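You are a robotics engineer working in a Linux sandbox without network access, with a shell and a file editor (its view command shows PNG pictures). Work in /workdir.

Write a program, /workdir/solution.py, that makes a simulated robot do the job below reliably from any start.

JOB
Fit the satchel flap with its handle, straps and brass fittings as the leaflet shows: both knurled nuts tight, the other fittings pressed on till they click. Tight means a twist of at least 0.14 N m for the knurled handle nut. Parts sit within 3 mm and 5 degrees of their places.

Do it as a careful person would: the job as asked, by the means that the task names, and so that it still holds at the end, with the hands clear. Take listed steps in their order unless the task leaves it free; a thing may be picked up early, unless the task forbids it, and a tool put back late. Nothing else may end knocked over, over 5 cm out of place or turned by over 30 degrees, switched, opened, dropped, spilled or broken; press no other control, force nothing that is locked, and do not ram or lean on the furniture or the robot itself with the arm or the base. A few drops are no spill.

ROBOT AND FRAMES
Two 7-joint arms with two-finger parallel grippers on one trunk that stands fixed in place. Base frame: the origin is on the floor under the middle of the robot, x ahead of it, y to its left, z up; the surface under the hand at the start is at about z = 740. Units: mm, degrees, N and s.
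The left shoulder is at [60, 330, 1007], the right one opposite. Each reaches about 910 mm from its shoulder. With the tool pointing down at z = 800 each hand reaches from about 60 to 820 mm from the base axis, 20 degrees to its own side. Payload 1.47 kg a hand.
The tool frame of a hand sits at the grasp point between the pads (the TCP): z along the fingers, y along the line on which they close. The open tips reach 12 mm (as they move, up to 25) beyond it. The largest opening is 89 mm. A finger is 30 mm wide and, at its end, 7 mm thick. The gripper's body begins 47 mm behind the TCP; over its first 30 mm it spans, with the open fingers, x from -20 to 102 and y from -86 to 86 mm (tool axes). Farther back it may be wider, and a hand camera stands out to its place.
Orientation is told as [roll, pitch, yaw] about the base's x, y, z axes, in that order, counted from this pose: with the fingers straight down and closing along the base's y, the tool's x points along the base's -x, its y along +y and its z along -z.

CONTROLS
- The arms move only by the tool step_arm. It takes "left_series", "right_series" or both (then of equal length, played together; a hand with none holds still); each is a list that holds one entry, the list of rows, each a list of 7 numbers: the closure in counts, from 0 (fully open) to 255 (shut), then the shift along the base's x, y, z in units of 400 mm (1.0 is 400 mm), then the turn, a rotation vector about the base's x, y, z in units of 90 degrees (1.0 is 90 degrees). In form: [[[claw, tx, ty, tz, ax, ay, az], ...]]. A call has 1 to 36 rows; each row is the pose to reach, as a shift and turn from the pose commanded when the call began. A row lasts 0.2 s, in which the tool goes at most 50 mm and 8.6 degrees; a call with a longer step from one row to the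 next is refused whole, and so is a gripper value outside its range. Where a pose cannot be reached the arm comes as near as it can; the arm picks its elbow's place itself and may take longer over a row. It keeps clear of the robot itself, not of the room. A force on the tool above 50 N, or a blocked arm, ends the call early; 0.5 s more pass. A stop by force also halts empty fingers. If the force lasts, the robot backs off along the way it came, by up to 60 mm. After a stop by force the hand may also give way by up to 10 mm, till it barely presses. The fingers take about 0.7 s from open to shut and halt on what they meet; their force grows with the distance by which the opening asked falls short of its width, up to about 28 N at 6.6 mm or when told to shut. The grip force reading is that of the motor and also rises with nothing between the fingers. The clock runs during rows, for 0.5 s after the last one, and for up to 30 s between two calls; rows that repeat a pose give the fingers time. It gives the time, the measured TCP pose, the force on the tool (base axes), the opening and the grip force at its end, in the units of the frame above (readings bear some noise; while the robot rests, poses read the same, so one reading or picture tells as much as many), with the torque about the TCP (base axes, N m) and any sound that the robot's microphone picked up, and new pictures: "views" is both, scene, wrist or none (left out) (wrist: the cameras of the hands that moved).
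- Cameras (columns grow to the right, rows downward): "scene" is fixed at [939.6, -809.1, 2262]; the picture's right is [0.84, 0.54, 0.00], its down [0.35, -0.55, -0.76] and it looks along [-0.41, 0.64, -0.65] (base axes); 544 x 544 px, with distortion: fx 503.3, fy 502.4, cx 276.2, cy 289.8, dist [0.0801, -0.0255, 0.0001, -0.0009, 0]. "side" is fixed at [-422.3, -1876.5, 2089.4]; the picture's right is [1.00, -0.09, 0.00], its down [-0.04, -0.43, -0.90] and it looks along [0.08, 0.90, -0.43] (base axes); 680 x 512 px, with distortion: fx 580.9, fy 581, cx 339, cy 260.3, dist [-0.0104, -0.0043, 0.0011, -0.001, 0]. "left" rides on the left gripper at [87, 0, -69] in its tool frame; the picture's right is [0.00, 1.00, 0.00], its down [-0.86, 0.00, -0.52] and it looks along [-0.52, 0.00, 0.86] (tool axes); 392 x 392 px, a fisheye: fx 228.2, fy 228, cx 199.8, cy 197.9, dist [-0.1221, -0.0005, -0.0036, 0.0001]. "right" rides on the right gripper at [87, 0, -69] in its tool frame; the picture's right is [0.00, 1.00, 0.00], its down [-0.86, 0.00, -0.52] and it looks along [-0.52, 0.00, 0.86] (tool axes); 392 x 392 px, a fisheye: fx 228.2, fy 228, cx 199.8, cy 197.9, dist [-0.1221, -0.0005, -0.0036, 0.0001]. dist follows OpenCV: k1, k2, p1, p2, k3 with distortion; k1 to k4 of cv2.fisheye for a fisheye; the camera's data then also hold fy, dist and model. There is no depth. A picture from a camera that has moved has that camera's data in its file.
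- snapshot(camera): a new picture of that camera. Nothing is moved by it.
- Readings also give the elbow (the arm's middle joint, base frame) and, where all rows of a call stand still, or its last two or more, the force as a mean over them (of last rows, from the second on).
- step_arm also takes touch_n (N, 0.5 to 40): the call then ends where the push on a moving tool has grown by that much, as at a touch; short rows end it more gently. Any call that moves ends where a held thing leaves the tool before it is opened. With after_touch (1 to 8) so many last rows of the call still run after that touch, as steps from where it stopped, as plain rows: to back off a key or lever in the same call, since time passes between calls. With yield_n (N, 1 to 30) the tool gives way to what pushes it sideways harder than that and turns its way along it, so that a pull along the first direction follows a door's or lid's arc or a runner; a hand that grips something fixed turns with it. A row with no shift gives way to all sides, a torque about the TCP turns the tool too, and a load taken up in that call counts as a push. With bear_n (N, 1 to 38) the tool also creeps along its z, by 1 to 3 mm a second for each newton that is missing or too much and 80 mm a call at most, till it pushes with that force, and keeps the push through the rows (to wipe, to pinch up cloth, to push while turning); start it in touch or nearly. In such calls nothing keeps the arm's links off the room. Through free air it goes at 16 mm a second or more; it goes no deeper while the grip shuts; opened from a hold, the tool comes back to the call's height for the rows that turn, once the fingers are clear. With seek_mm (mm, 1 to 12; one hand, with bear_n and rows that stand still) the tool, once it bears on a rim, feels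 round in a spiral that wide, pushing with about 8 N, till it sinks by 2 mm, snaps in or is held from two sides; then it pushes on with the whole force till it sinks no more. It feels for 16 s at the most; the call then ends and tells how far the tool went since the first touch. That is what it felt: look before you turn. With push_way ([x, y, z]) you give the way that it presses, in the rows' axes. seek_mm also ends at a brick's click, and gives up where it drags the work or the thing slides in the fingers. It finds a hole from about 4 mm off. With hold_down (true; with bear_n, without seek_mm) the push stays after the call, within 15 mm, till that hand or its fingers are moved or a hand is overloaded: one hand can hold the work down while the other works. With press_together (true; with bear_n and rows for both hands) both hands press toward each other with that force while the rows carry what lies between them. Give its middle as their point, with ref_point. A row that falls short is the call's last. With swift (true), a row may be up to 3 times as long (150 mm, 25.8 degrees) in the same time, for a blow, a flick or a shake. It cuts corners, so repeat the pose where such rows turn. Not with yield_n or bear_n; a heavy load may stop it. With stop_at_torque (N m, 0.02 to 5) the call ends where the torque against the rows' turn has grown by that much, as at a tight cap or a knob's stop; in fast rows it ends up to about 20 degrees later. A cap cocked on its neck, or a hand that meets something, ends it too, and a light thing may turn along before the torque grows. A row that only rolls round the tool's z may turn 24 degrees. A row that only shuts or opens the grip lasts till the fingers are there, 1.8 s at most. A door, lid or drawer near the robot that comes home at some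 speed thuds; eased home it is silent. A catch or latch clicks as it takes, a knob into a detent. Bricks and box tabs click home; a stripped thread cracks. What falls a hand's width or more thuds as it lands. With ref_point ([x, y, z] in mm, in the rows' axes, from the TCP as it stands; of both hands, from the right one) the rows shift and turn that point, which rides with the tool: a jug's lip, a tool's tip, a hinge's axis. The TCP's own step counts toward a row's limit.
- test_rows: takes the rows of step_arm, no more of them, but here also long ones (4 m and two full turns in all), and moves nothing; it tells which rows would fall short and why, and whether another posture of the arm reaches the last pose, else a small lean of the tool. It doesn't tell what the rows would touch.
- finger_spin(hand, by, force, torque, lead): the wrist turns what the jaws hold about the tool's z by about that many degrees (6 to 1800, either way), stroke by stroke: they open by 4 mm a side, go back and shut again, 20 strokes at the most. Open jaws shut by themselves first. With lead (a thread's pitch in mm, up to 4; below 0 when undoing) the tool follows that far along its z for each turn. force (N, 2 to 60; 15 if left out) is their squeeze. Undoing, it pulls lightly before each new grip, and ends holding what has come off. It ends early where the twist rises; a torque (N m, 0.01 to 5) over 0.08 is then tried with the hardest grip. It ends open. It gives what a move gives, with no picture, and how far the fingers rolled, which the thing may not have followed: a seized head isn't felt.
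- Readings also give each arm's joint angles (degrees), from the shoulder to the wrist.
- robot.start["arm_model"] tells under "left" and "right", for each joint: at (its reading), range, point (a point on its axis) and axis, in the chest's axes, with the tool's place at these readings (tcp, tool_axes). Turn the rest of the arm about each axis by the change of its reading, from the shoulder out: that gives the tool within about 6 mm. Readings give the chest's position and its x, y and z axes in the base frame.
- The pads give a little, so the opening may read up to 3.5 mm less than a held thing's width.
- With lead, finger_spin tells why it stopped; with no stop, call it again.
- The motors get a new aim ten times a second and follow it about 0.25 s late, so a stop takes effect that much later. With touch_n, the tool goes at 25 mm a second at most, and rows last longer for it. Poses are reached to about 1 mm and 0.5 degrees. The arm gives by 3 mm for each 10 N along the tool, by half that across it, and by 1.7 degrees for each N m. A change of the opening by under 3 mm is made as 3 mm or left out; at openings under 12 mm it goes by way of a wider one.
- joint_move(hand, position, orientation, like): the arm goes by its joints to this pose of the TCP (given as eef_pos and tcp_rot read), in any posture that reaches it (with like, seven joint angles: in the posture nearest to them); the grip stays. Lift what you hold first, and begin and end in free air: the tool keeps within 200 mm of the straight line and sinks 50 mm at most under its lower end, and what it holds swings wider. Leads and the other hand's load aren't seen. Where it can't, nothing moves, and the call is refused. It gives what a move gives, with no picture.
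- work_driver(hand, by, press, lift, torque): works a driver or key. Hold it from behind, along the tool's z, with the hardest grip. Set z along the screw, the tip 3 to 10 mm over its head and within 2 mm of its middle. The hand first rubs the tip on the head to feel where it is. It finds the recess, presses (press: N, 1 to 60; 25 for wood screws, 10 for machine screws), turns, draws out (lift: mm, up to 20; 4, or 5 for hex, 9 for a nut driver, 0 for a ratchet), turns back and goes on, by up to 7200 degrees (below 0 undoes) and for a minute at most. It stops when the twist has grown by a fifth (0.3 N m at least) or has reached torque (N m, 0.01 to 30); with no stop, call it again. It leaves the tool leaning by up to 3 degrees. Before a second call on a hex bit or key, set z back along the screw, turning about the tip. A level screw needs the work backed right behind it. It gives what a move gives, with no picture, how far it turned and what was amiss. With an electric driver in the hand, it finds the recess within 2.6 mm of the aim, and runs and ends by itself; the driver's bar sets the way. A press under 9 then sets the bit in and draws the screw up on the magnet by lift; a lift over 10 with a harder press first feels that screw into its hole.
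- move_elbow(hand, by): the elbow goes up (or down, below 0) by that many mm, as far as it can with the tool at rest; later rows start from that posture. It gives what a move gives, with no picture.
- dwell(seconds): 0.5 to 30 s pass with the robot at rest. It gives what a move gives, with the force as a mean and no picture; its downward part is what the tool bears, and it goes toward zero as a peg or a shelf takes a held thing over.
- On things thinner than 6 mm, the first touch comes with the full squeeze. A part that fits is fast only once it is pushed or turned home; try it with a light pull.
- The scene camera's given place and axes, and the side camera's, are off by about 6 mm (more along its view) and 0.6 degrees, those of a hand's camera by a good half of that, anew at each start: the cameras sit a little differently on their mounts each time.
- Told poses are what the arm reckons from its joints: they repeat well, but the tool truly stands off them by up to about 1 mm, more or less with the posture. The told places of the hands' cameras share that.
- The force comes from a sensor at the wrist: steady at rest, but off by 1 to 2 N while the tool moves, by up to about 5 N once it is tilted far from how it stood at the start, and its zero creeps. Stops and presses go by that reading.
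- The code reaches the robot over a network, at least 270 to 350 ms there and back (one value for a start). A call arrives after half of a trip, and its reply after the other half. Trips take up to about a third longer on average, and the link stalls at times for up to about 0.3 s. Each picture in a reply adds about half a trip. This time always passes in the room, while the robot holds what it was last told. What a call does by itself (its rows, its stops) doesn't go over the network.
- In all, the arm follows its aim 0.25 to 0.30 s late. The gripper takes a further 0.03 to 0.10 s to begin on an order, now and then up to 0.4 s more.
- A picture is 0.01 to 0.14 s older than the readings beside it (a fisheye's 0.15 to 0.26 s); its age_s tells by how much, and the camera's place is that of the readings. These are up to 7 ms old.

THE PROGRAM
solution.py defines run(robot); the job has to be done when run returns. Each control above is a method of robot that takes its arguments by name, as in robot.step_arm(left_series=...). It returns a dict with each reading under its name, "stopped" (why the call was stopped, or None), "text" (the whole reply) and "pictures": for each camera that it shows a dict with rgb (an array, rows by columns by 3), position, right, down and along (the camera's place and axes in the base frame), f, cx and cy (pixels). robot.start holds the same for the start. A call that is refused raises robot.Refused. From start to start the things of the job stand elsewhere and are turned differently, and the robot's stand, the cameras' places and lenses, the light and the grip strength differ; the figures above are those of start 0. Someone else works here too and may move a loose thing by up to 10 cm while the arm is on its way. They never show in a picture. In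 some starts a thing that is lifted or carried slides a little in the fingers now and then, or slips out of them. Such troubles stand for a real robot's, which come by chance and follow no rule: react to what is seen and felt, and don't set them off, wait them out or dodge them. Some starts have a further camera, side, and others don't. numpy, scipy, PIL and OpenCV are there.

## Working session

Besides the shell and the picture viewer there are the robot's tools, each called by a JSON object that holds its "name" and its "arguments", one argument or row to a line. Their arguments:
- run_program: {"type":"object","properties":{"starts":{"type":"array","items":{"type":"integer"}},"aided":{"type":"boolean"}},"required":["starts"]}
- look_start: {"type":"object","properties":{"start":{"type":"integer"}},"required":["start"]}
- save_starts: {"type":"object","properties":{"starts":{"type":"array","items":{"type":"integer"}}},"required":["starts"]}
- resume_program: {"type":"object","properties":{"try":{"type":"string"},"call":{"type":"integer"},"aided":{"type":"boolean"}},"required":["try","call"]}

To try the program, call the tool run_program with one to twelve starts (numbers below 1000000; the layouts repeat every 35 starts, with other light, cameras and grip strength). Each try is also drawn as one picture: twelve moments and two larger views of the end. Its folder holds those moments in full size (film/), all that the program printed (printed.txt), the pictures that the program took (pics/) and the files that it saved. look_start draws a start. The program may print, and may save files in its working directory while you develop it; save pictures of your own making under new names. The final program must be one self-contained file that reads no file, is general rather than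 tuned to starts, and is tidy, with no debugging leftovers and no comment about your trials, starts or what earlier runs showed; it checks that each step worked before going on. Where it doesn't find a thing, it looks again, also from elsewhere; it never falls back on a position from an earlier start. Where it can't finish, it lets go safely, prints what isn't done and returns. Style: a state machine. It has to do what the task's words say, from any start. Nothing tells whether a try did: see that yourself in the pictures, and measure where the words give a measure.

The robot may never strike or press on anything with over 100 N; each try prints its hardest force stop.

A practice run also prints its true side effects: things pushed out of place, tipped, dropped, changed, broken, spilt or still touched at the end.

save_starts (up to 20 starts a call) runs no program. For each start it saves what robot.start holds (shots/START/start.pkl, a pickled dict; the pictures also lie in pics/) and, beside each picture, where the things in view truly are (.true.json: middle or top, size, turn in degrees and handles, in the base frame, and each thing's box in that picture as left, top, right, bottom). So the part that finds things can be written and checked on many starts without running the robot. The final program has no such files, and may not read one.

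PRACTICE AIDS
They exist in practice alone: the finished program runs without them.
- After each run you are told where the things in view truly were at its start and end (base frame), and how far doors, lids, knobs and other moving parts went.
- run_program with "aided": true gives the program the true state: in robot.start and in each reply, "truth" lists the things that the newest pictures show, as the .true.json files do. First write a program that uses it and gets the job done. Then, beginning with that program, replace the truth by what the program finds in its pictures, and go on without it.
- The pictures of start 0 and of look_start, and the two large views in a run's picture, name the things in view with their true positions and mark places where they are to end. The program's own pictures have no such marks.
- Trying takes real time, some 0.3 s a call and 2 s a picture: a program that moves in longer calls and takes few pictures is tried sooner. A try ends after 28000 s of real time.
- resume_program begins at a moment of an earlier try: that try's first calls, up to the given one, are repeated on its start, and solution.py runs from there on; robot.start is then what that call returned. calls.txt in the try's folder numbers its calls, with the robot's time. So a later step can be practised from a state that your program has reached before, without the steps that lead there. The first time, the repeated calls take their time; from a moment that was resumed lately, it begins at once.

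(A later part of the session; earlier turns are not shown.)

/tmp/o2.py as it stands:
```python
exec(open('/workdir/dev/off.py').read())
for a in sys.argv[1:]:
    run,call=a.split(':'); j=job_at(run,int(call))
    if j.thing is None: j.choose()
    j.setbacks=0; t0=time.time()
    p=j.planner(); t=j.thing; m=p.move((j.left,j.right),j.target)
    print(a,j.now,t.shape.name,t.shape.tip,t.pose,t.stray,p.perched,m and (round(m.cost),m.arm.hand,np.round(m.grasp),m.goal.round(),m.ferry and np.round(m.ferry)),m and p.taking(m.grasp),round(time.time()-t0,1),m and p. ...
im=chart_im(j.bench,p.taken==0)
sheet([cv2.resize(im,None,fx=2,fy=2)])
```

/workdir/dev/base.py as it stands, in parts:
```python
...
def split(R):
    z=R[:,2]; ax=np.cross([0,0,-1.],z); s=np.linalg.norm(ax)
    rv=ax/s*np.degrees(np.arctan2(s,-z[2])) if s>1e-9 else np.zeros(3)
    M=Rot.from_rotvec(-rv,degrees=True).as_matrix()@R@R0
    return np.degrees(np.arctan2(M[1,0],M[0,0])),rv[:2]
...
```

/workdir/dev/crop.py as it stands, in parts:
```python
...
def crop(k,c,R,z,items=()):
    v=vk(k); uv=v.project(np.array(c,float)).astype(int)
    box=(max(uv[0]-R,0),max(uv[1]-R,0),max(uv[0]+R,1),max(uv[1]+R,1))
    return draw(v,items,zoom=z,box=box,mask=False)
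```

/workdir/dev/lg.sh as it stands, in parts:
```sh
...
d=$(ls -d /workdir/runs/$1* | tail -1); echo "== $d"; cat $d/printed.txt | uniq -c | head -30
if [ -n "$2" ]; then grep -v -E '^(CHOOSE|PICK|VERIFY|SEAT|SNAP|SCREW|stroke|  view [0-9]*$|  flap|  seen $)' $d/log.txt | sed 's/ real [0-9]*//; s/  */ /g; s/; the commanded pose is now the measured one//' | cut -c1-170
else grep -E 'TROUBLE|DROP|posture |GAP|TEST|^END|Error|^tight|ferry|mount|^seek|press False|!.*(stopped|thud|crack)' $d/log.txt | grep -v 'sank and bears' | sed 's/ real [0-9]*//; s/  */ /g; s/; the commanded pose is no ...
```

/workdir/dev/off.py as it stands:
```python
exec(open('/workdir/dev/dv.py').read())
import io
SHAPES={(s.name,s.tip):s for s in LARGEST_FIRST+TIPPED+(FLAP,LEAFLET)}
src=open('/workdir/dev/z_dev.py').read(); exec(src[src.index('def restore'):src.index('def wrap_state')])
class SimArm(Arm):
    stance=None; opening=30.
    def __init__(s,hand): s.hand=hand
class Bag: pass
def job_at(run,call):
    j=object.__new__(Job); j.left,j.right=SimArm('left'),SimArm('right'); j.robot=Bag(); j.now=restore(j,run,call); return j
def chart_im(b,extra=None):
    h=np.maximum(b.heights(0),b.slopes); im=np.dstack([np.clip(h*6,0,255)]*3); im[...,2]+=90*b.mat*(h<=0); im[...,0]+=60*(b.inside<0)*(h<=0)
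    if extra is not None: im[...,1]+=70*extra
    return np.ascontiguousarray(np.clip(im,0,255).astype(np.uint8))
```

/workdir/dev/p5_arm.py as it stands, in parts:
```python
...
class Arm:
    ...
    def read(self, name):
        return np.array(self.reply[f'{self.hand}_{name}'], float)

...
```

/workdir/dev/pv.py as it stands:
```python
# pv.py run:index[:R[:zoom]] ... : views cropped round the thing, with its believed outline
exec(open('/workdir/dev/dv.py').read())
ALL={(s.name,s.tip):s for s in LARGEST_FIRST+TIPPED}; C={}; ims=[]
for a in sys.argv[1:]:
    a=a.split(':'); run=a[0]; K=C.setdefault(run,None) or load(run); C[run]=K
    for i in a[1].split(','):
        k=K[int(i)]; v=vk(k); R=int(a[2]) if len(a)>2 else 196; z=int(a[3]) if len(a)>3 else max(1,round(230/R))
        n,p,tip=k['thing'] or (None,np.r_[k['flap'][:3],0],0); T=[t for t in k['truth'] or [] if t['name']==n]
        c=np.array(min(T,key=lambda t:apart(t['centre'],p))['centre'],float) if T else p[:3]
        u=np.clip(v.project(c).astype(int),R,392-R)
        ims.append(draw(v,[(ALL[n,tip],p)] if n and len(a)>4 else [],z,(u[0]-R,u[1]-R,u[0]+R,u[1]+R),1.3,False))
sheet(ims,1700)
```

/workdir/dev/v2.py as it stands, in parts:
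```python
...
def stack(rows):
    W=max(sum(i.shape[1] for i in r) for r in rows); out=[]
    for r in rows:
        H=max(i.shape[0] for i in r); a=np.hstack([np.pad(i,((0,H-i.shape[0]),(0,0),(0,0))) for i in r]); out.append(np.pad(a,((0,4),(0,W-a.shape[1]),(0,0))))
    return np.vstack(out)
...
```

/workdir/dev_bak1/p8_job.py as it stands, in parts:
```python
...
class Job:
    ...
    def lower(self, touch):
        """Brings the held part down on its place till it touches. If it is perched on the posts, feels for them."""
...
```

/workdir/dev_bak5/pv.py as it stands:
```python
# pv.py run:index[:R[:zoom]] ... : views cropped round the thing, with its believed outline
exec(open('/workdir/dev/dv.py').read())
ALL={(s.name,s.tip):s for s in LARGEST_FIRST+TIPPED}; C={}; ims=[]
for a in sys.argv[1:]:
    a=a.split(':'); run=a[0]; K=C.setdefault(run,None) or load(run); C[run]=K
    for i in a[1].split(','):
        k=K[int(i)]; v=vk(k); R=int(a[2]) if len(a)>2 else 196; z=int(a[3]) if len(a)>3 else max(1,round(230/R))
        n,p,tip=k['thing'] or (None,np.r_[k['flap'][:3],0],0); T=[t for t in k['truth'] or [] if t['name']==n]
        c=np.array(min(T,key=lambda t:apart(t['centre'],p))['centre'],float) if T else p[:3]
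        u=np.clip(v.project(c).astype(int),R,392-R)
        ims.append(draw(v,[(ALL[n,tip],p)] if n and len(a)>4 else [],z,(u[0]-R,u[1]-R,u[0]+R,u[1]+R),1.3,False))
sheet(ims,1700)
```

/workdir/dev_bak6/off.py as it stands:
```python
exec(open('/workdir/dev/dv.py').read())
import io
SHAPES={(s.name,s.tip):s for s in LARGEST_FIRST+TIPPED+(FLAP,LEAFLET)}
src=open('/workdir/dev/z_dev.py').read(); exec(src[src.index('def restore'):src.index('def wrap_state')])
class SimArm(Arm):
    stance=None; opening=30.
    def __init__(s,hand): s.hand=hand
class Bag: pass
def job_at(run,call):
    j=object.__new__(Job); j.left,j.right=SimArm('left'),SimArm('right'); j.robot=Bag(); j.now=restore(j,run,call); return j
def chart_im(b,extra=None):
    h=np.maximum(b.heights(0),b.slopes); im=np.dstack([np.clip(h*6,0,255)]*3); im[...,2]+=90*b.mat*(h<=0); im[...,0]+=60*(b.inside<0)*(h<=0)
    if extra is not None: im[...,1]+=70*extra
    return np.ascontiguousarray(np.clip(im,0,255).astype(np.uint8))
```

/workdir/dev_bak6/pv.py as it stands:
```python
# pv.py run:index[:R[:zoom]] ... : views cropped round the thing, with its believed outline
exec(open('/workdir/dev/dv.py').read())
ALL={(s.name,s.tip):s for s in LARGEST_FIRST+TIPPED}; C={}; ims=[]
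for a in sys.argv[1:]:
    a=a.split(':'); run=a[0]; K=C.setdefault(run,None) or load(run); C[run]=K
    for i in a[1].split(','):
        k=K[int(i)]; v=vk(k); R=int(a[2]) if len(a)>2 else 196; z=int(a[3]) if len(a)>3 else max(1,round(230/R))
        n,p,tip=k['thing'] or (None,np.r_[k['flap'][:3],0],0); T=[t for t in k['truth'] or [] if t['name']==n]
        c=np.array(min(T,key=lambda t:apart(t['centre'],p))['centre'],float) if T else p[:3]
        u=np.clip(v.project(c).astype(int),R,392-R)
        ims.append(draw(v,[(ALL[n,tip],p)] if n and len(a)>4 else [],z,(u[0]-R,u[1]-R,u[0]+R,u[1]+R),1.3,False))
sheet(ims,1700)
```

{"name": "run_program", "arguments": {
  "starts": [51,42,43,45,47,48,50,52],
  "aided": true
}}

```text
start 51: the program ran to its end; ended at 1762 s after 746 calls; force stops 0; side effects: none; picture: runs/046_start51/film.png
truly, at the start (base frame, mm): satchel flap middle [671.0, 287.0, 753.0], turned -96.0 degrees; handle bar middle [648.0, 500.0, 756.0], turned 12.0 degrees; pointed strap middle [637.0, 559.0, 756.0], turned -78.0 degrees; pointed strap middle [624.0, 618.0, 756.0], turned -78.0 degrees; ring tab middle [742.0, 82.0, 758.0], turned 5.0 degrees; ring tab middle [747.0, 22.0, 758.0], turned 5.0 degrees; rolled handle middle [486.0, 328.0, 765.0], turned -85.0 degrees; knurled handle nut middle [869.0, -37.0, 748.0], turned 148.0 degrees; strap keeper middle [523.0, 97.0, 744.0], turned 18.0 degrees; knurled handle nut middle [758.0, -98.0, 748.0], turned -165.0 degrees; strap keeper middle [457.0, 157.0, 744.0], turned 83.0 degrees; rivet cap middle [494.0, 39.0, 745.0], turned -82.0 degrees; oval turn lock middle [636.0, 87.0, 749.0], turned -39.0 degrees; name card frame middle [526.0, -84.0, 744.0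], turned 34.0 degrees; paint roller middle [610.0, -270.0, 764.0], turned -90.0 degrees; roller cradle middle [610.0, -270.0, 754.0], turned -90.0 degrees
truly, at the end (base frame, mm): satchel flap middle [675.0, 289.0, 753.0], turned -98.0 degrees; handle bar middle [744.0, 278.0, 747.0], turned 82.0 degrees; pointed strap middle [603.0, 213.0, 747.0], turned -98.0 degrees; pointed strap middle [628.0, 381.0, 747.0], turned -98.0 degrees; ring tab middle [727.0, 166.0, 753.0], turned -98.0 degrees; ring tab middle [761.0, 392.0, 753.0], turned 82.0 degrees; rolled handle middle [744.0, 280.0, 778.0], turned 82.0 degrees; knurled handle nut middle [756.0, 364.0, 765.0], turned -32.0 degrees; strap keeper middle [616.0, 383.0, 750.0], turned 82.0 degrees; knurled handle nut middle [732.0, 194.0, 765.0], turned -62.0 degrees; strap keeper middle [591.0, 215.0, 750.0], turned 82.0 degrees; rivet cap middle [631.0, 209.0, 754.0], turned 12.0 degrees; rivet cap middle [692.0, 372.0, 754.0], turned 74.0 degrees; rivet cap middle [761.0, 396.0, 758.0], turned 62.0 degrees; rivet cap middle [655.0, 378.0, 754.0], turned -127.0 degrees; rivet cap middle [727.0, 162.0, 758.0], turned 165.0 degrees
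align: the part slipped out of the fingers
pick: the fingers did not close on the ring tab
pick: the fingers did not close on the ring tab
pick: the fingers did not close on the ring tab
pick: the fingers did not close on the ring tab
pick: the fingers met something above the ring tab
pick: the fingers did not close on the ring tab
pick: the fingers did not close on the ring tab
pick: the fingers did not close on the ring tab
pick: the fingers met something above the ring tab
pick: the fingers met something above the ring tab

start 42: the program ran to its end; ended at 1426 s after 621 calls; force stops 0; side effects: none; picture: runs/046_start42/film.png
truly, at the start (base frame, mm): satchel flap middle [590.0, 276.0, 753.0], turned 90.0 degrees; handle bar middle [547.0, 470.0, 756.0], turned 0.0 degrees; pointed strap middle [548.0, 530.0, 756.0], turned -90.0 degrees; pointed strap middle [547.0, 590.0, 756.0], turned -90.0 degrees; ring tab middle [828.0, 106.0, 758.0], turned 2.0 degrees; ring tab middle [831.0, 46.0, 758.0], turned 2.0 degrees; rolled handle middle [447.0, 262.0, 765.0], turned -88.0 degrees; knurled handle nut middle [725.0, 140.0, 748.0], turned 22.0 degrees; strap keeper middle [651.0, 41.0, 744.0], turned 170.0 degrees; knurled handle nut middle [681.0, -128.0, 748.0], turned 143.0 degrees; strap keeper middle [857.0, -36.0, 744.0], turned 44.0 degrees; rivet cap middle [435.0, 85.0, 745.0], turned -37.0 degrees; rivet cap middle [620.0, -240.0, 745.0], turned 69.0 degrees; rivet cap middle [397.0, 221.0, 745.0], turned 178.0 degrees; rivet cap middle [423.0, -122.0, 745.0], turned -12.0 degrees; oval turn lock middle [455.0, -52.0, 749.0], turned -96.0 degrees
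truly, at the end (base frame, mm): satchel flap middle [583.0, 285.0, 753.0], turned 90.0 degrees; handle bar middle [513.0, 285.0, 747.0], turned -90.0 degrees; pointed strap middle [642.0, 370.0, 747.0], turned 90.0 degrees; pointed strap middle [643.0, 201.0, 747.0], turned 91.0 degrees; ring tab middle [513.0, 398.0, 753.0], turned 90.0 degrees; ring tab middle [514.0, 170.0, 753.0], turned -90.0 degrees; rolled handle middle [514.0, 284.0, 778.0], turned -90.0 degrees; knurled handle nut middle [513.0, 371.0, 765.0], turned 121.0 degrees; strap keeper middle [655.0, 371.0, 750.0], turned -89.0 degrees; knurled handle nut middle [514.0, 199.0, 765.0], turned -130.0 degrees; strap keeper middle [656.0, 201.0, 750.0], turned 90.0 degrees; rivet cap middle [615.0, 370.0, 754.0], turned 30.0 degrees; rivet cap middle [579.0, 200.0, 754.0], turned -95.0 degrees; rivet cap middle [514.0, 167.0, 758.0], turned -22.0 degrees; rivet cap middle [616.0, 200.0, 754.0], turned -171.0 degrees; rivet cap middle [512.0, 403.0, 758.0], turned 15.0 degrees
pick: the fingers did not close on the ring tab
align: the part slipped out of the fingers
approach: the ring tab does not stay where it is seen
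align: the part slipped out of the fingers

start 43: the program ran to its end; ended at 1742 s after 763 calls; force stops 0; side effects: none; picture: runs/046_start43/film.png
truly, at the start (base frame, mm): satchel flap middle [653.0, 233.0, 753.0], turned -94.0 degrees; handle bar middle [624.0, 477.0, 756.0], turned 22.0 degrees; pointed strap middle [602.0, 533.0, 756.0], turned -68.0 degrees; pointed strap middle [580.0, 588.0, 756.0], turned -68.0 degrees; ring tab middle [712.0, 28.0, 758.0], turned -21.0 degrees; ring tab middle [691.0, -29.0, 758.0], turned -21.0 degrees; rolled handle middle [460.0, 260.0, 765.0], turned -80.0 degrees; knurled handle nut middle [457.0, -191.0, 748.0], turned -136.0 degrees; strap keeper middle [689.0, -143.0, 744.0], turned -37.0 degrees; knurled handle nut middle [635.0, -143.0, 748.0], turned -5.0 degrees; strap keeper middle [767.0, -144.0, 744.0], turned -168.0 degrees; rivet cap middle [524.0, -9.0, 745.0], turned -94.0 degrees; rivet cap middle [563.0, 49.0, 745.0], turned 123.0 degrees; rivet cap middle [599.0, -106.0, 745.0], turned -90.0 degrees; rivet cap middle [505.0, 62.0, 745.0], turned -130.0 degrees; rivet cap middle [511.0, -104.0, 745.0], turned -79.0 degrees
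truly, at the end (base frame, mm): satchel flap middle [654.0, 231.0, 753.0], turned -94.0 degrees; handle bar middle [723.0, 227.0, 747.0], turned -94.0 degrees; pointed strap middle [589.0, 150.0, 747.0], turned -94.0 degrees; pointed strap middle [601.0, 319.0, 747.0], turned -93.0 degrees; ring tab middle [716.0, 113.0, 753.0], turned -94.0 degrees; ring tab middle [732.0, 341.0, 753.0], turned 86.0 degrees; rolled handle middle [723.0, 227.0, 778.0], turned -94.0 degrees; knurled handle nut middle [718.0, 141.0, 765.0], turned 108.0 degrees; strap keeper middle [577.0, 151.0, 750.0], turned -94.0 degrees; knurled handle nut middle [729.0, 312.0, 765.0], turned 152.0 degrees; strap keeper middle [587.0, 320.0, 750.0], turned -94.0 degrees; rivet cap middle [731.0, 344.0, 758.0], turned 10.0 degrees; rivet cap middle [654.0, 146.0, 754.0], turned 49.0 degrees; rivet cap middle [716.0, 109.0, 758.0], turned 118.0 degrees; rivet cap middle [617.0, 148.0, 754.0], turned -24.0 degrees; rivet cap middle [627.0, 318.0, 754.0], turned -86.0 degrees
pick: the part slipped out of the fingers
pick: the fingers did not close on the ring tab
align: the part slipped out of the fingers
set_down: the part slipped out of the fingers
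pick: the fingers did not close on the rivet cap
align: the part slipped out of the fingers
verify: the rivet cap does not sit at its place
align: the part slipped out of the fingers

start 45: the program ran to its end; ended at 1122 s after 486 calls; force stops 0; side effects: none; picture: runs/046_start45/film.png
truly, at the start (base frame, mm): satchel flap middle [579.0, 222.0, 753.0], turned -90.0 degrees; handle bar middle [560.0, 489.0, 756.0], turned -29.0 degrees; pointed strap middle [590.0, 541.0, 756.0], turned -119.0 degrees; pointed strap middle [619.0, 593.0, 756.0], turned -119.0 degrees; ring tab middle [651.0, -47.0, 758.0], turned 15.0 degrees; ring tab middle [666.0, -105.0, 758.0], turned 15.0 degrees; rolled handle middle [441.0, 277.0, 765.0], turned -93.0 degrees; knurled handle nut middle [529.0, -45.0, 748.0], turned 159.0 degrees; strap keeper middle [718.0, 107.0, 744.0], turned 76.0 degrees; knurled handle nut middle [548.0, -130.0, 748.0], turned 8.0 degrees; strap keeper middle [446.0, 7.0, 744.0], turned -21.0 degrees; rivet cap middle [466.0, -38.0, 745.0], turned 173.0 degrees; rivet cap middle [372.0, 180.0, 745.0], turned 70.0 degrees; rivet cap middle [603.0, 37.0, 745.0], turned 158.0 degrees; rivet cap middle [459.0, -174.0, 745.0], turned 88.0 degrees; rivet cap middle [373.0, 97.0, 745.0], turned -167.0 degrees
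truly, at the end (base frame, mm): satchel flap middle [570.0, 219.0, 753.0], turned -93.0 degrees; handle bar middle [640.0, 216.0, 747.0], turned -93.0 degrees; pointed strap middle [508.0, 137.0, 747.0], turned -92.0 degrees; pointed strap middle [515.0, 306.0, 747.0], turned -92.0 degrees; ring tab middle [634.0, 102.0, 753.0], turned -93.0 degrees; ring tab middle [646.0, 330.0, 753.0], turned 87.0 degrees; rolled handle middle [640.0, 217.0, 778.0], turned -93.0 degrees; knurled handle nut middle [636.0, 130.0, 765.0], turned -103.0 degrees; strap keeper middle [502.0, 307.0, 750.0], turned 88.0 degrees; knurled handle nut middle [644.0, 302.0, 765.0], turned 121.0 degrees; strap keeper middle [494.0, 137.0, 750.0], turned -92.0 degrees; rivet cap middle [571.0, 134.0, 754.0], turned 127.0 degrees; rivet cap middle [635.0, 98.0, 758.0], turned -79.0 degrees; rivet cap middle [542.0, 305.0, 754.0], turned -142.0 degrees; rivet cap middle [534.0, 136.0, 754.0], turned 141.0 degrees; rivet cap middle [645.0, 334.0, 758.0], turned -123.0 degrees

start 47: the program ran to its end; ended at 1137 s after 499 calls; force stops 0; side effects: none; picture: runs/046_start47/film.png
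truly, at the start (base frame, mm): satchel flap middle [545.0, 197.0, 753.0], turned -99.0 degrees; handle bar middle [438.0, 435.0, 756.0], turned 15.0 degrees; pointed strap middle [424.0, 493.0, 756.0], turned -75.0 degrees; pointed strap middle [408.0, 551.0, 756.0], turned -75.0 degrees; ring tab middle [614.0, -20.0, 758.0], turned 0.0 degrees; ring tab middle [614.0, -80.0, 758.0], turned 0.0 degrees; rolled handle middle [355.0, 164.0, 765.0], turned 112.0 degrees; knurled handle nut middle [370.0, -82.0, 748.0], turned -47.0 degrees; strap keeper middle [410.0, -220.0, 744.0], turned -11.0 degrees; knurled handle nut middle [479.0, -149.0, 748.0], turned 27.0 degrees; strap keeper middle [489.0, -211.0, 744.0], turned -134.0 degrees; rivet cap middle [461.0, -78.0, 745.0], turned 46.0 degrees; rivet cap middle [369.0, -28.0, 745.0], turned -158.0 degrees; rivet cap middle [521.0, -65.0, 745.0], turned -104.0 degrees; rivet cap middle [507.0, -17.0, 745.0], turned -134.0 degrees; rivet cap middle [683.0, -71.0, 745.0], turned -116.0 degrees
truly, at the end (base frame, mm): satchel flap middle [548.0, 198.0, 753.0], turned -103.0 degrees; handle bar middle [616.0, 182.0, 747.0], turned -103.0 degrees; pointed strap middle [471.0, 129.0, 747.0], turned -103.0 degrees; pointed strap middle [510.0, 294.0, 747.0], turned -103.0 degrees; ring tab middle [589.0, 71.0, 753.0], turned -103.0 degrees; ring tab middle [643.0, 293.0, 753.0], turned 77.0 degrees; rolled handle middle [616.0, 183.0, 778.0], turned 77.0 degrees; knurled handle nut middle [596.0, 99.0, 765.0], turned 60.0 degrees; strap keeper middle [458.0, 132.0, 750.0], turned -103.0 degrees; knurled handle nut middle [636.0, 266.0, 765.0], turned -15.0 degrees; strap keeper middle [497.0, 298.0, 750.0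], turned 77.0 degrees; rivet cap middle [497.0, 123.0, 754.0], turned 63.0 degrees; rivet cap middle [589.0, 67.0, 758.0], turned 85.0 degrees; rivet cap middle [572.0, 280.0, 754.0], turned -78.0 degrees; rivet cap middle [533.0, 115.0, 754.0], turned -117.0 degrees; rivet cap middle [536.0, 289.0, 754.0], turned -9.0 degrees

start 48: the program ran to its end; ended at 1141 s after 486 calls; force stops 0; side effects: none; picture: runs/046_start48/film.png
truly, at the start (base frame, mm): satchel flap middle [641.0, 277.0, 753.0], turned -78.0 degrees; handle bar middle [719.0, 486.0, 756.0], turned 0.0 degrees; pointed strap middle [719.0, 546.0, 756.0], turned -90.0 degrees; pointed strap middle [719.0, 606.0, 756.0], turned -90.0 degrees; ring tab middle [701.0, 64.0, 758.0], turned 5.0 degrees; ring tab middle [706.0, 5.0, 758.0], turned 5.0 degrees; rolled handle middle [433.0, 325.0, 765.0], turned -114.0 degrees; knurled handle nut middle [470.0, -28.0, 748.0], turned -35.0 degrees; strap keeper middle [453.0, 104.0, 744.0], turned -86.0 degrees; knurled handle nut middle [732.0, -73.0, 748.0], turned -151.0 degrees; strap keeper middle [561.0, 53.0, 744.0], turned 177.0 degrees; rivet cap middle [579.0, -40.0, 745.0], turned -75.0 degrees; rivet cap middle [460.0, 159.0, 745.0], turned -60.0 degrees; rivet cap middle [548.0, -90.0, 745.0], turned 106.0 degrees; oval turn lock middle [653.0, -127.0, 749.0], turned 133.0 degrees; name card frame middle [513.0, -186.0, 744.0], turned 74.0 degrees
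truly, at the end (base frame, mm): satchel flap middle [643.0, 276.0, 753.0], turned -79.0 degrees; handle bar middle [712.0, 290.0, 747.0], turned -78.0 degrees; pointed strap middle [603.0, 181.0, 747.0], turned -78.0 degrees; pointed strap middle [569.0, 347.0, 747.0], turned -78.0 degrees; ring tab middle [734.0, 178.0, 753.0], turned -78.0 degrees; ring tab middle [690.0, 402.0, 753.0], turned 102.0 degrees; rolled handle middle [712.0, 290.0, 778.0], turned 101.0 degrees; knurled handle nut middle [729.0, 205.0, 765.0], turned -16.0 degrees; strap keeper middle [590.0, 178.0, 750.0], turned -79.0 degrees; knurled handle nut middle [695.0, 374.0, 765.0], turned -44.0 degrees; strap keeper middle [556.0, 345.0, 750.0], turned 102.0 degrees; rivet cap middle [665.0, 193.0, 754.0], turned -64.0 degrees; rivet cap middle [689.0, 405.0, 758.0], turned 5.0 degrees; rivet cap middle [595.0, 353.0, 754.0], turned -24.0 degrees; rivet cap middle [735.0, 174.0, 758.0], turned 176.0 degrees; rivet cap middle [629.0, 186.0, 754.0], turned 134.0 degrees
set_down: the part slipped out of the fingers

start 50: the program ran to its end; ended at 1163 s after 530 calls; force stops 0; side effects: none; picture: runs/046_start50/film.png
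truly, at the start (base frame, mm): satchel flap middle [643.0, 236.0, 753.0], turned -92.0 degrees; handle bar middle [536.0, 440.0, 756.0], turned 0.0 degrees; pointed strap middle [537.0, 500.0, 756.0], turned -90.0 degrees; pointed strap middle [536.0, 560.0, 756.0], turned -90.0 degrees; ring tab middle [685.0, -41.0, 758.0], turned -20.0 degrees; ring tab middle [664.0, -97.0, 758.0], turned -20.0 degrees; rolled handle middle [477.0, 291.0, 765.0], turned -90.0 degrees; knurled handle nut middle [578.0, 53.0, 748.0], turned 110.0 degrees; strap keeper middle [453.0, 126.0, 744.0], turned -69.0 degrees; knurled handle nut middle [496.0, 25.0, 748.0], turned 24.0 degrees; strap keeper middle [759.0, 32.0, 744.0], turned 81.0 degrees; rivet cap middle [534.0, -230.0, 745.0], turned 109.0 degrees; rivet cap middle [489.0, 61.0, 745.0], turned 10.0 degrees; rivet cap middle [757.0, -162.0, 745.0], turned 146.0 degrees; rivet cap middle [412.0, 146.0, 745.0], turned -109.0 degrees; rivet cap middle [449.0, 28.0, 745.0], turned 46.0 degrees
truly, at the end (base frame, mm): satchel flap middle [645.0, 235.0, 753.0], turned -93.0 degrees; handle bar middle [715.0, 232.0, 747.0], turned -93.0 degrees; pointed strap middle [582.0, 153.0, 747.0], turned -93.0 degrees; pointed strap middle [590.0, 322.0, 747.0], turned -92.0 degrees; ring tab middle [708.0, 118.0, 753.0], turned -93.0 degrees; ring tab middle [721.0, 346.0, 753.0], turned 87.0 degrees; rolled handle middle [715.0, 232.0, 778.0], turned -93.0 degrees; knurled handle nut middle [719.0, 318.0, 765.0], turned 118.0 degrees; strap keeper middle [569.0, 154.0, 750.0], turned -93.0 degrees; knurled handle nut middle [710.0, 146.0, 765.0], turned 140.0 degrees; strap keeper middle [577.0, 324.0, 750.0], turned 87.0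 degrees; rivet cap middle [608.0, 152.0, 754.0], turned 92.0 degrees; rivet cap middle [645.0, 150.0, 754.0], turned 22.0 degrees; rivet cap middle [709.0, 114.0, 758.0], turned -68.0 degrees; rivet cap middle [721.0, 350.0, 758.0], turned 117.0 degrees; rivet cap middle [617.0, 322.0, 754.0], turned -42.0 degrees
align: the part slipped out of the fingers

start 52: the program ran to its end; ended at 1616 s after 702 calls; force stops 0; side effects: none; picture: runs/046_start52/film.png
truly, at the start (base frame, mm): satchel flap middle [649.0, 210.0, 753.0], turned -89.0 degrees; handle bar middle [570.0, 446.0, 756.0], turned 14.0 degrees; pointed strap middle [557.0, 504.0, 756.0], turned -76.0 degrees; pointed strap middle [542.0, 562.0, 756.0], turned -76.0 degrees; ring tab middle [685.0, -3.0, 758.0], turned 14.0 degrees; ring tab middle [700.0, -61.0, 758.0], turned 14.0 degrees; rolled handle middle [436.0, 171.0, 765.0], turned 78.0 degrees; knurled handle nut middle [415.0, -99.0, 748.0], turned 153.0 degrees; strap keeper middle [486.0, -92.0, 744.0], turned 129.0 degrees; knurled handle nut middle [772.0, -182.0, 748.0], turned -156.0 degrees; strap keeper middle [530.0, 25.0, 744.0], turned 1.0 degrees; rivet cap middle [510.0, 271.0, 745.0], turned -43.0 degrees; rivet cap middle [515.0, -15.0, 745.0], turned 133.0 degrees; rivet cap middle [588.0, -167.0, 745.0], turned -159.0 degrees; rivet cap middle [497.0, 74.0, 745.0], turned -136.0 degrees; rivet cap middle [607.0, 22.0, 745.0], turned -37.0 degrees
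truly, at the end (base frame, mm): satchel flap middle [648.0, 205.0, 753.0], turned -91.0 degrees; handle bar middle [718.0, 204.0, 747.0], turned -91.0 degrees; pointed strap middle [588.0, 121.0, 747.0], turned -91.0 degrees; pointed strap middle [590.0, 290.0, 747.0], turned -91.0 degrees; ring tab middle [716.0, 90.0, 753.0], turned -91.0 degrees; ring tab middle [719.0, 318.0, 753.0], turned 90.0 degrees; rolled handle middle [717.0, 205.0, 778.0], turned 89.0 degrees; knurled handle nut middle [717.0, 118.0, 765.0], turned -107.0 degrees; strap keeper middle [577.0, 291.0, 750.0], turned 89.0 degrees; knurled handle nut middle [719.0, 290.0, 765.0], turned 147.0 degrees; strap keeper middle [575.0, 121.0, 750.0], turned -91.0 degrees; rivet cap middle [716.0, 86.0, 758.0], turned 166.0 degrees; rivet cap middle [617.0, 291.0, 754.0], turned -85.0 degrees; rivet cap middle [652.0, 120.0, 754.0], turned 143.0 degrees; rivet cap middle [719.0, 322.0, 758.0], turned 40.0 degrees; rivet cap middle [615.0, 121.0, 754.0], turned 161.0 degrees
set_down: the part slipped out of the fingers
set_down: the part slipped out of the fingers
align: the part slipped out of the fingers
pick: the fingers did not close on the rivet cap
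seat: the strap keeper does not go on its posts
```

```bash
cd /workdir; cat > dev/seats.py <<'E'
import sys,glob,re,collections
S=collections.defaultdict(list)
for d in sorted(glob.glob(f'/workdir/runs/{sys.argv[1]}*')):
    for b in re.split(r'\n(?=[A-Z_]+ call)',open(d+'/log.txt').read()):
        if b.startswith('SEAT'):
            name=b.split('\n')[0].split()[-1]; L=re.findall(r'^lower.*\[([^\]]*)\]$',b,re.M)
            S[name].append((len(L),'seek' in b,d[-2:],L[-1].split() if L else '',b.split()[2]))
for n,v in S.items():
    print(n,len(v),'probes',sorted(collections.Counter(x[0] for x in v).items()),'seek',[(x[2],x[4]) for x in v if x[1]])
    if len(sys.argv)>2: print('    ',' '.join(f'{x[2]}:{x[3][0]},{x[3][1]}' for x in v if x[0]>1 and not x[1]))
E
python3 dev/seats.py 046 1; for s in 51 42 43 45 47 48 50 52; do grep -E "TROUBLE|GAP|weight|^END|thud" runs/046_start$s/log.txt | sed "s/^/$s /; s/  */ /g" | cut -c1-130; done
```

```text
bar 8 probes [(1, 8)] seek []
     
tab 16 probes [(1, 11), (2, 4), (3, 1)] seek []
     42:-0.7,-0.2 47:-0.5,0. 50:-0.8,-0.1 51:-0.6,0.3 52:-0.7,-0.5
handle 8 probes [(1, 8)] seek []
     
nut 16 probes [(1, 16)] seek []
     
strap 16 probes [(1, 12), (3, 3), (5, 1)] seek []
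     43:-0.7,0.3 43:-0.7,0.1 47:-0.,0.3 51:-0.2,0.
cap 48 probes [(1, 39), (2, 3), (3, 3), (5, 2), (6, 1)] seek []
     42:-0.9,-0.6 45:-0.9,0.4 45:-0.4,-0.1 47:-1.,-0. 47:-0.8,-0.1 47:-0.9,-0.1 50:-1.4,0. 52:-0.8,0.1 52:-1.3,0.2
keeper 17 probes [(1, 10), (2, 1), (4, 3), (6, 1), (11, 2)] seek [('42', '534'), ('52', '588')]
     43:-0.5,0.1 43:-0.2,0.7 47:-0.8,-0.8 50:-1.1,0.3 52:-0.7,0.3
frame 8 probes [(1, 7), (2, 1)] seek []
     43:0.1,0.1
lock 8 probes [(1, 4), (3, 2), (11, 2)] seek [('45', '451'), ('47', '464')]
     50:-1.1,0.1 52:-0.8,-0.5
51 TROUBLE Trouble('the part slipped out of the fingers')
51 TROUBLE Trouble('the fingers did not close on the ring tab')
51 TROUBLE Trouble('the fingers did not close on the ring tab')
51 TROUBLE Trouble('the fingers did not close on the ring tab')
51 TROUBLE Trouble('the fingers did not close on the ring tab')
51 TROUBLE Trouble('the fingers met something above the ring tab')
51 TROUBLE Trouble('the fingers did not close on the ring tab')
51 TROUBLE Trouble('the fingers did not close on the ring tab')
51 TROUBLE Trouble('the fingers did not close on the ring tab')
51 TROUBLE Trouble('the fingers met something above the ring tab')
51 TROUBLE Trouble('the fingers met something above the ring tab')
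51 END 746 1761.4 2221 todo 0 cpu 335 MB 493
42 TROUBLE Trouble('the fingers did not close on the ring tab')
42 TROUBLE Trouble('the part slipped out of the fingers')
42 TROUBLE Trouble('the ring tab does not stay where it is seen')
42 TROUBLE Trouble('the part slipped out of the fingers')
42 weight 0.1
42 END 621 1425.8 1881 todo 0 cpu 179 MB 469
43 TROUBLE Trouble('the part slipped out of the fingers')
43 TROUBLE Trouble('the fingers did not close on the ring tab')
43 TROUBLE Trouble('the part slipped out of the fingers')
43 TROUBLE Trouble('the part slipped out of the fingers')
43 TROUBLE Trouble('the fingers did not close on the rivet cap')
43 TROUBLE Trouble('the part slipped out of the fingers')
43 TROUBLE Trouble('the rivet cap does not sit at its place')
43 weight 0.3999999999999999
43 TROUBLE Trouble('the part slipped out of the fingers')
43 END 763 1742.1 2092 todo 0 cpu 203 MB 453
45 GAP 64 23 [33.0, -12.0, -25.0] [442.0, 275.0, 899.0]
45 END 486 1122.0 1686 todo 0 cpu 144 MB 446
47 GAP 24 23 [11.0, -9.0, -19.0] [457.0, 390.0, 911.0]
47 END 499 1137.1 1690 todo 0 cpu 139 MB 451
48 TROUBLE Trouble('the part slipped out of the fingers')
48 END 486 1140.4 1631 todo 0 cpu 152 MB 450
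50 TROUBLE Trouble('the part slipped out of the fingers')
50 END 530 1163.2 1696 todo 0 cpu 163 MB 484
52 GAP 4 24 [11.0, 8.0, -19.0] [649.0, 407.0, 1040.0]
52 TROUBLE Trouble('the part slipped out of the fingers')
52 TROUBLE Trouble('the part slipped out of the fingers')
52 TROUBLE Trouble('the part slipped out of the fingers')
52 weight 0.30000000000000004
52 TROUBLE Trouble('the fingers did not close on the rivet cap')
52 TROUBLE Trouble('the strap keeper does not go on its posts')
52 END 702 1616.2 2051 todo 0 cpu 197 MB 443
```

```bash
cd /workdir; cat > /tmp/s1.py <<'E'
import sys,glob,re,numpy as np
from scipy.optimize import minimize
D={}
for d in sorted(sum([glob.glob(f'/workdir/runs/{a}*') for a in sys.argv[1:]],[])):
    for b in re.split(r'\n(?=[A-Z_]+ call)',open(d+'/log.txt').read()):
        if b.startswith('SEAT'):
            name=b.split('\n')[0].split()[-1]; L=np.array([list(map(float,x.split())) for x in re.findall(r'^lower.*\[([^\]]*)\]$',b,re.M)])
            if len(L) and 'seek' not in b: D.setdefault(name,[]).append(L)
g=np.stack(np.meshgrid(*[np.arange(-3,3,.1)]*2),-1).reshape(-1,2)
def nll(p,S):
    w=np.exp(-((g-p[:2])**2/(2*p[2:4]**2)).sum(1)); w/=w.sum(); t=0
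    for L in S:
        P=0.97/(1+np.exp((np.linalg.norm(g[:,None]-L,axis=-1)-p[4])/0.12))+0.001
        t-=np.log((w*np.prod(1-P[:,:-1],1)*P[:,-1]).sum())
    return t
for grp in (['tab'],['strap'],['cap'],['keeper','frame','lock'],list(D)):
    S=sum([D[n] for n in grp],[]); print(grp,len(S),minimize(nll,[0,0,.4,.4,1],args=(S,),method='Nelder-Mead').x.round(2))
E
python3 /tmp/s1.py 046;  awk '/^ALIGN.*ring tab/{f=1} /^ALIGN.*rolled/{f=0} f' runs/046_start51/log.txt | grep -E "TROUBLE|move|grip|view [0-9]* true|^DRAG|^PICK" | sed 's/ real [0-9]*//; s/  */ /g; s/Trouble//' | cut -c1-130 | head -64
```

```text
['tab'] 16 [-0.7   0.34 -0.01 -0.02  1.06]
['strap'] 16 [-0.03  0.03  0.45  0.01  0.76]
['cap'] 48 [-0.47  0.45  0.66 -0.    1.29]
['keeper', 'frame', 'lock'] 29 [-0.62  0.15 -0.08  0.02  0.73]
['bar', 'tab', 'handle', 'nut', 'strap', 'cap', 'keeper', 'frame', 'lock'] 141 [-1.86  0.85 65.77 -0.    2.66]
 TROUBLE ('the part slipped out of the fingers')
 view 18 true [ 0.8 -9.1] z 740.0 760.3 yaw -4.0 -47.6 tilt 3
 view 19 true [-0.6 -1.2] z 740.0 740.0 yaw -4.0 -4.0 tilt 3
 move 51 left 0.0 0.0 -21.0 0.0 0.0 ferry0 tip0 [640. 2. 740. 340.] [716.5 115. 740. -3.6] J [24. 46. -8.]
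PICK call 48 t 154 ring tab
 grip 0.0 [-0.4 0.2 0.1 0.1 -0. 0.1]
 TROUBLE ('the fingers did not close on the ring tab')
 view 20 true [-0.5 0. ] z 740.0 740.0 yaw -5.0 -3.6 tilt 3
 view 21 true [-1.4 -1.1] z 740.0 740.0 yaw -5.0 -4.4 tilt 3
 move 61 left 0.0 0.0 -9.0 0.0 0.0 ferry0 tip0 [640. 2. 740. 0.] [717.1 115.5 740. -4.7] J [24. 49. -9.]
DRAG call 56 t 174 ring tab
 view 22 true [-0.2 -0.9] z 740.0 740.0 yaw -5.0 -4.7 tilt 4
 view 23 true [-1.1 -1. ] z 740.0 740.0 yaw -5.0 -4.8 tilt 4
 move 53 left 0.0 0.0 0.0 0.0 0.0 ferry0 tip0 [654. 2. 740. 20.] [699.5 117.2 740. -4.2] J [24. 46. -8.]
DRAG call 67 t 200 ring tab
 view 24 true [ 3.5 -0.4] z 740.0 740.0 yaw -4.0 -4.2 tilt 2
 view 25 true [-2.1 -1. ] z 740.0 740.0 yaw -4.0 -4.0 tilt 2
 move 54 left 0.0 0.0 9.0 0.0 0.0 ferry0 tip0 [654. -12. 740. 340.] [673.7 119.8 740. -3.5] J [24. 43. -7.]
PICK call 78 t 226 ring tab
 grip 0.0 [-0.6 0.1 9.6 -0.1 -0.1 0.1]
 TROUBLE ('the fingers did not close on the ring tab')
 view 26 true [ 0.3 -0.8] z 740.0 740.0 yaw -4.0 -3.5 tilt 2
 view 27 true [-1.6 -0.9] z 740.0 740.0 yaw -4.0 -4.0 tilt 2
 move 58 left 0.0 0.0 9.0 0.0 0.0 ferry0 tip0 [654. -12. 740. 0.] [674.9 119.8 740. -4.1] J [24. 42. -6.]
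PICK call 87 t 245 ring tab
 grip 0.0 [-0.6 -0.3 9.4 0.2 0.2 0.1]
 TROUBLE ('the fingers did not close on the ring tab')
 view 42 true [-2. -1.1] z 740.0 740.0 yaw -4.0 -3.6 tilt 2
 move 59 left 0.0 0.0 21.0 0.0 0.0 ferry0 tip0 [626. -12. 740. 260.] [675.2 119.4 740. 355.9] J [23. 46. -6.]
DRAG call 116 t 354 ring tab
 view 43 true [ 0.7 -0.7] z 740.0 740.0 yaw -4.0 -4.1 tilt 0
 view 44 true [-1.8 -1.1] z 740.0 740.0 yaw -4.0 -3.6 tilt 0
 move 73 left 0.0 0.0 21.0 0.0 0.0 ferry0 tip0 [626. -12. 740. 260.] [659.4 121. 740. 356.4] J [23. 42. -5.]
DRAG call 127 t 378 ring tab
 view 45 true [22.5 -4.7] z 740.0 740.0 yaw -4.0 -3.6 tilt 0
 view 46 true [-1.7 -1.2] z 740.0 740.0 yaw -4.0 -3.6 tilt 0
 move 53 left 0.0 0.0 -21.0 0.0 0.0 ferry0 tip0 [640. -26. 740. 300.] [607.9 122.3 740. 356.6] J [26. 25. -4.]
DRAG call 138 t 403 ring tab
 view 47 true [-1.5 -0.9] z 740.0 740.0 yaw -4.0 -3.4 tilt 0
 view 48 true [-1.5 -0.2] z 740.0 740.0 yaw -4.0 -3.8 tilt 0
 move 59 left 0.0 0.0 -21.0 0.0 0.0 ferry0 tip0 [626. -26. 740. 0.] [625. 125.4 740. 356.5] J [23. 28. -3.]
PICK call 149 t 426 ring tab
 grip 0.0 [ 0.2 -0.4 -0.1 0.1 0.1 -0.2]
 TROUBLE ('the fingers did not close on the ring tab')
 view 49 true [-1. -0.4] z 740.0 740.0 yaw -4.0 -3.5 tilt 0
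 view 50 true [-1.6 -0.3] z 740.0 740.0 yaw -4.0 -3.9 tilt 0
 move 64 left 0.0 0.0 -15.0 0.0 0.0 ferry0 tip0 [626. -12. 740. 40.] [625.4 125.2 740. 356.2] J [23. 29. -2.]
DRAG call 157 t 444 ring tab
 view 51 true [-1.4 -1.4] z 740.0 740.0 yaw -4.0 -3.8 tilt 0
 view 52 true [-1.3 -1. ] z 740.0 740.0 yaw -4.0 -4.0 tilt 0
 move 57 left 0.0 0.0 -15.0 0.0 0.0 ferry0 tip0 [654. -26. 740. 300.] [607.3 126. 740. 356.6] J [23. 26. -3.]
DRAG call 168 t 469 ring tab
 view 53 true [ 4.6 -1.9] z 740.0 740.0 yaw -4.0 -3.4 tilt 0
 view 54 true [-1.7 -0.3] z 740.0 740.0 yaw -4.0 -3.8 tilt 0
 move 70 left 0.0 0.0 21.0 0.0 0.0 ferry0 tip0 [612. -26. 740. 20.] [563.2 127.3 740. 356.4] J [24. 25. -2.]
DRAG call 179 t 492 ring tab
 view 55 true [ 4.2 -2.2] z 740.0 740.0 yaw -4.0 -3.6 tilt 0
 view 56 true [-1.1 -0.2] z 740.0 740.0 yaw -4.0 -4.1 tilt 0
 move 14 left 0.0 0.0 3.0 0.0 0.0 ferry0 tip0 [612. -40. 740. 340.] [520.6 141.4 740. 356.6] J [24. 15. -1.]
PICK call 190 t 515 ring tab
 grip 24.0 [-0.6 -0.2 0.1 0.1 0. 0.1]
 view 57 true [ 0. -0.7] z 740.0 740.0 yaw -19.0 -20.0 tilt 0
 move 33 left 0.0 0.0 0.0 0.0 0.0 [730. 167. 749. 265.] [613.1 -39.8 740. 341.2] J [31. 44. 5.]
PICK call 199 t 533 ring tab/tmp/s1.py:11: RuntimeWarning: invalid value encountered in divide
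  w=np.exp(-((g-p[:2])**2/(2*p[2:4]**2)).sum(1)); w/=w.sum(); t=0
```

```bash
cd /workdir; python3 dev/pv.py 046_start51:19,25,44,48,54:90:2; cp /tmp/a.png /tmp/b.png; python3 /tmp/o2.py 046_start51:78 >/dev/null; python3 - <<'E'
from PIL import Image
a=Image.open('/tmp/a.png'); b=Image.open('/tmp/b.png'); a=a.crop((480,200,1000,620)).rotate(180)
o=Image.new('RGB',(b.width,b.height+60)); o.paste(b); o.paste(a,(380,363)); o.save('/tmp/a.png')
E
```

```text
(no output)
```

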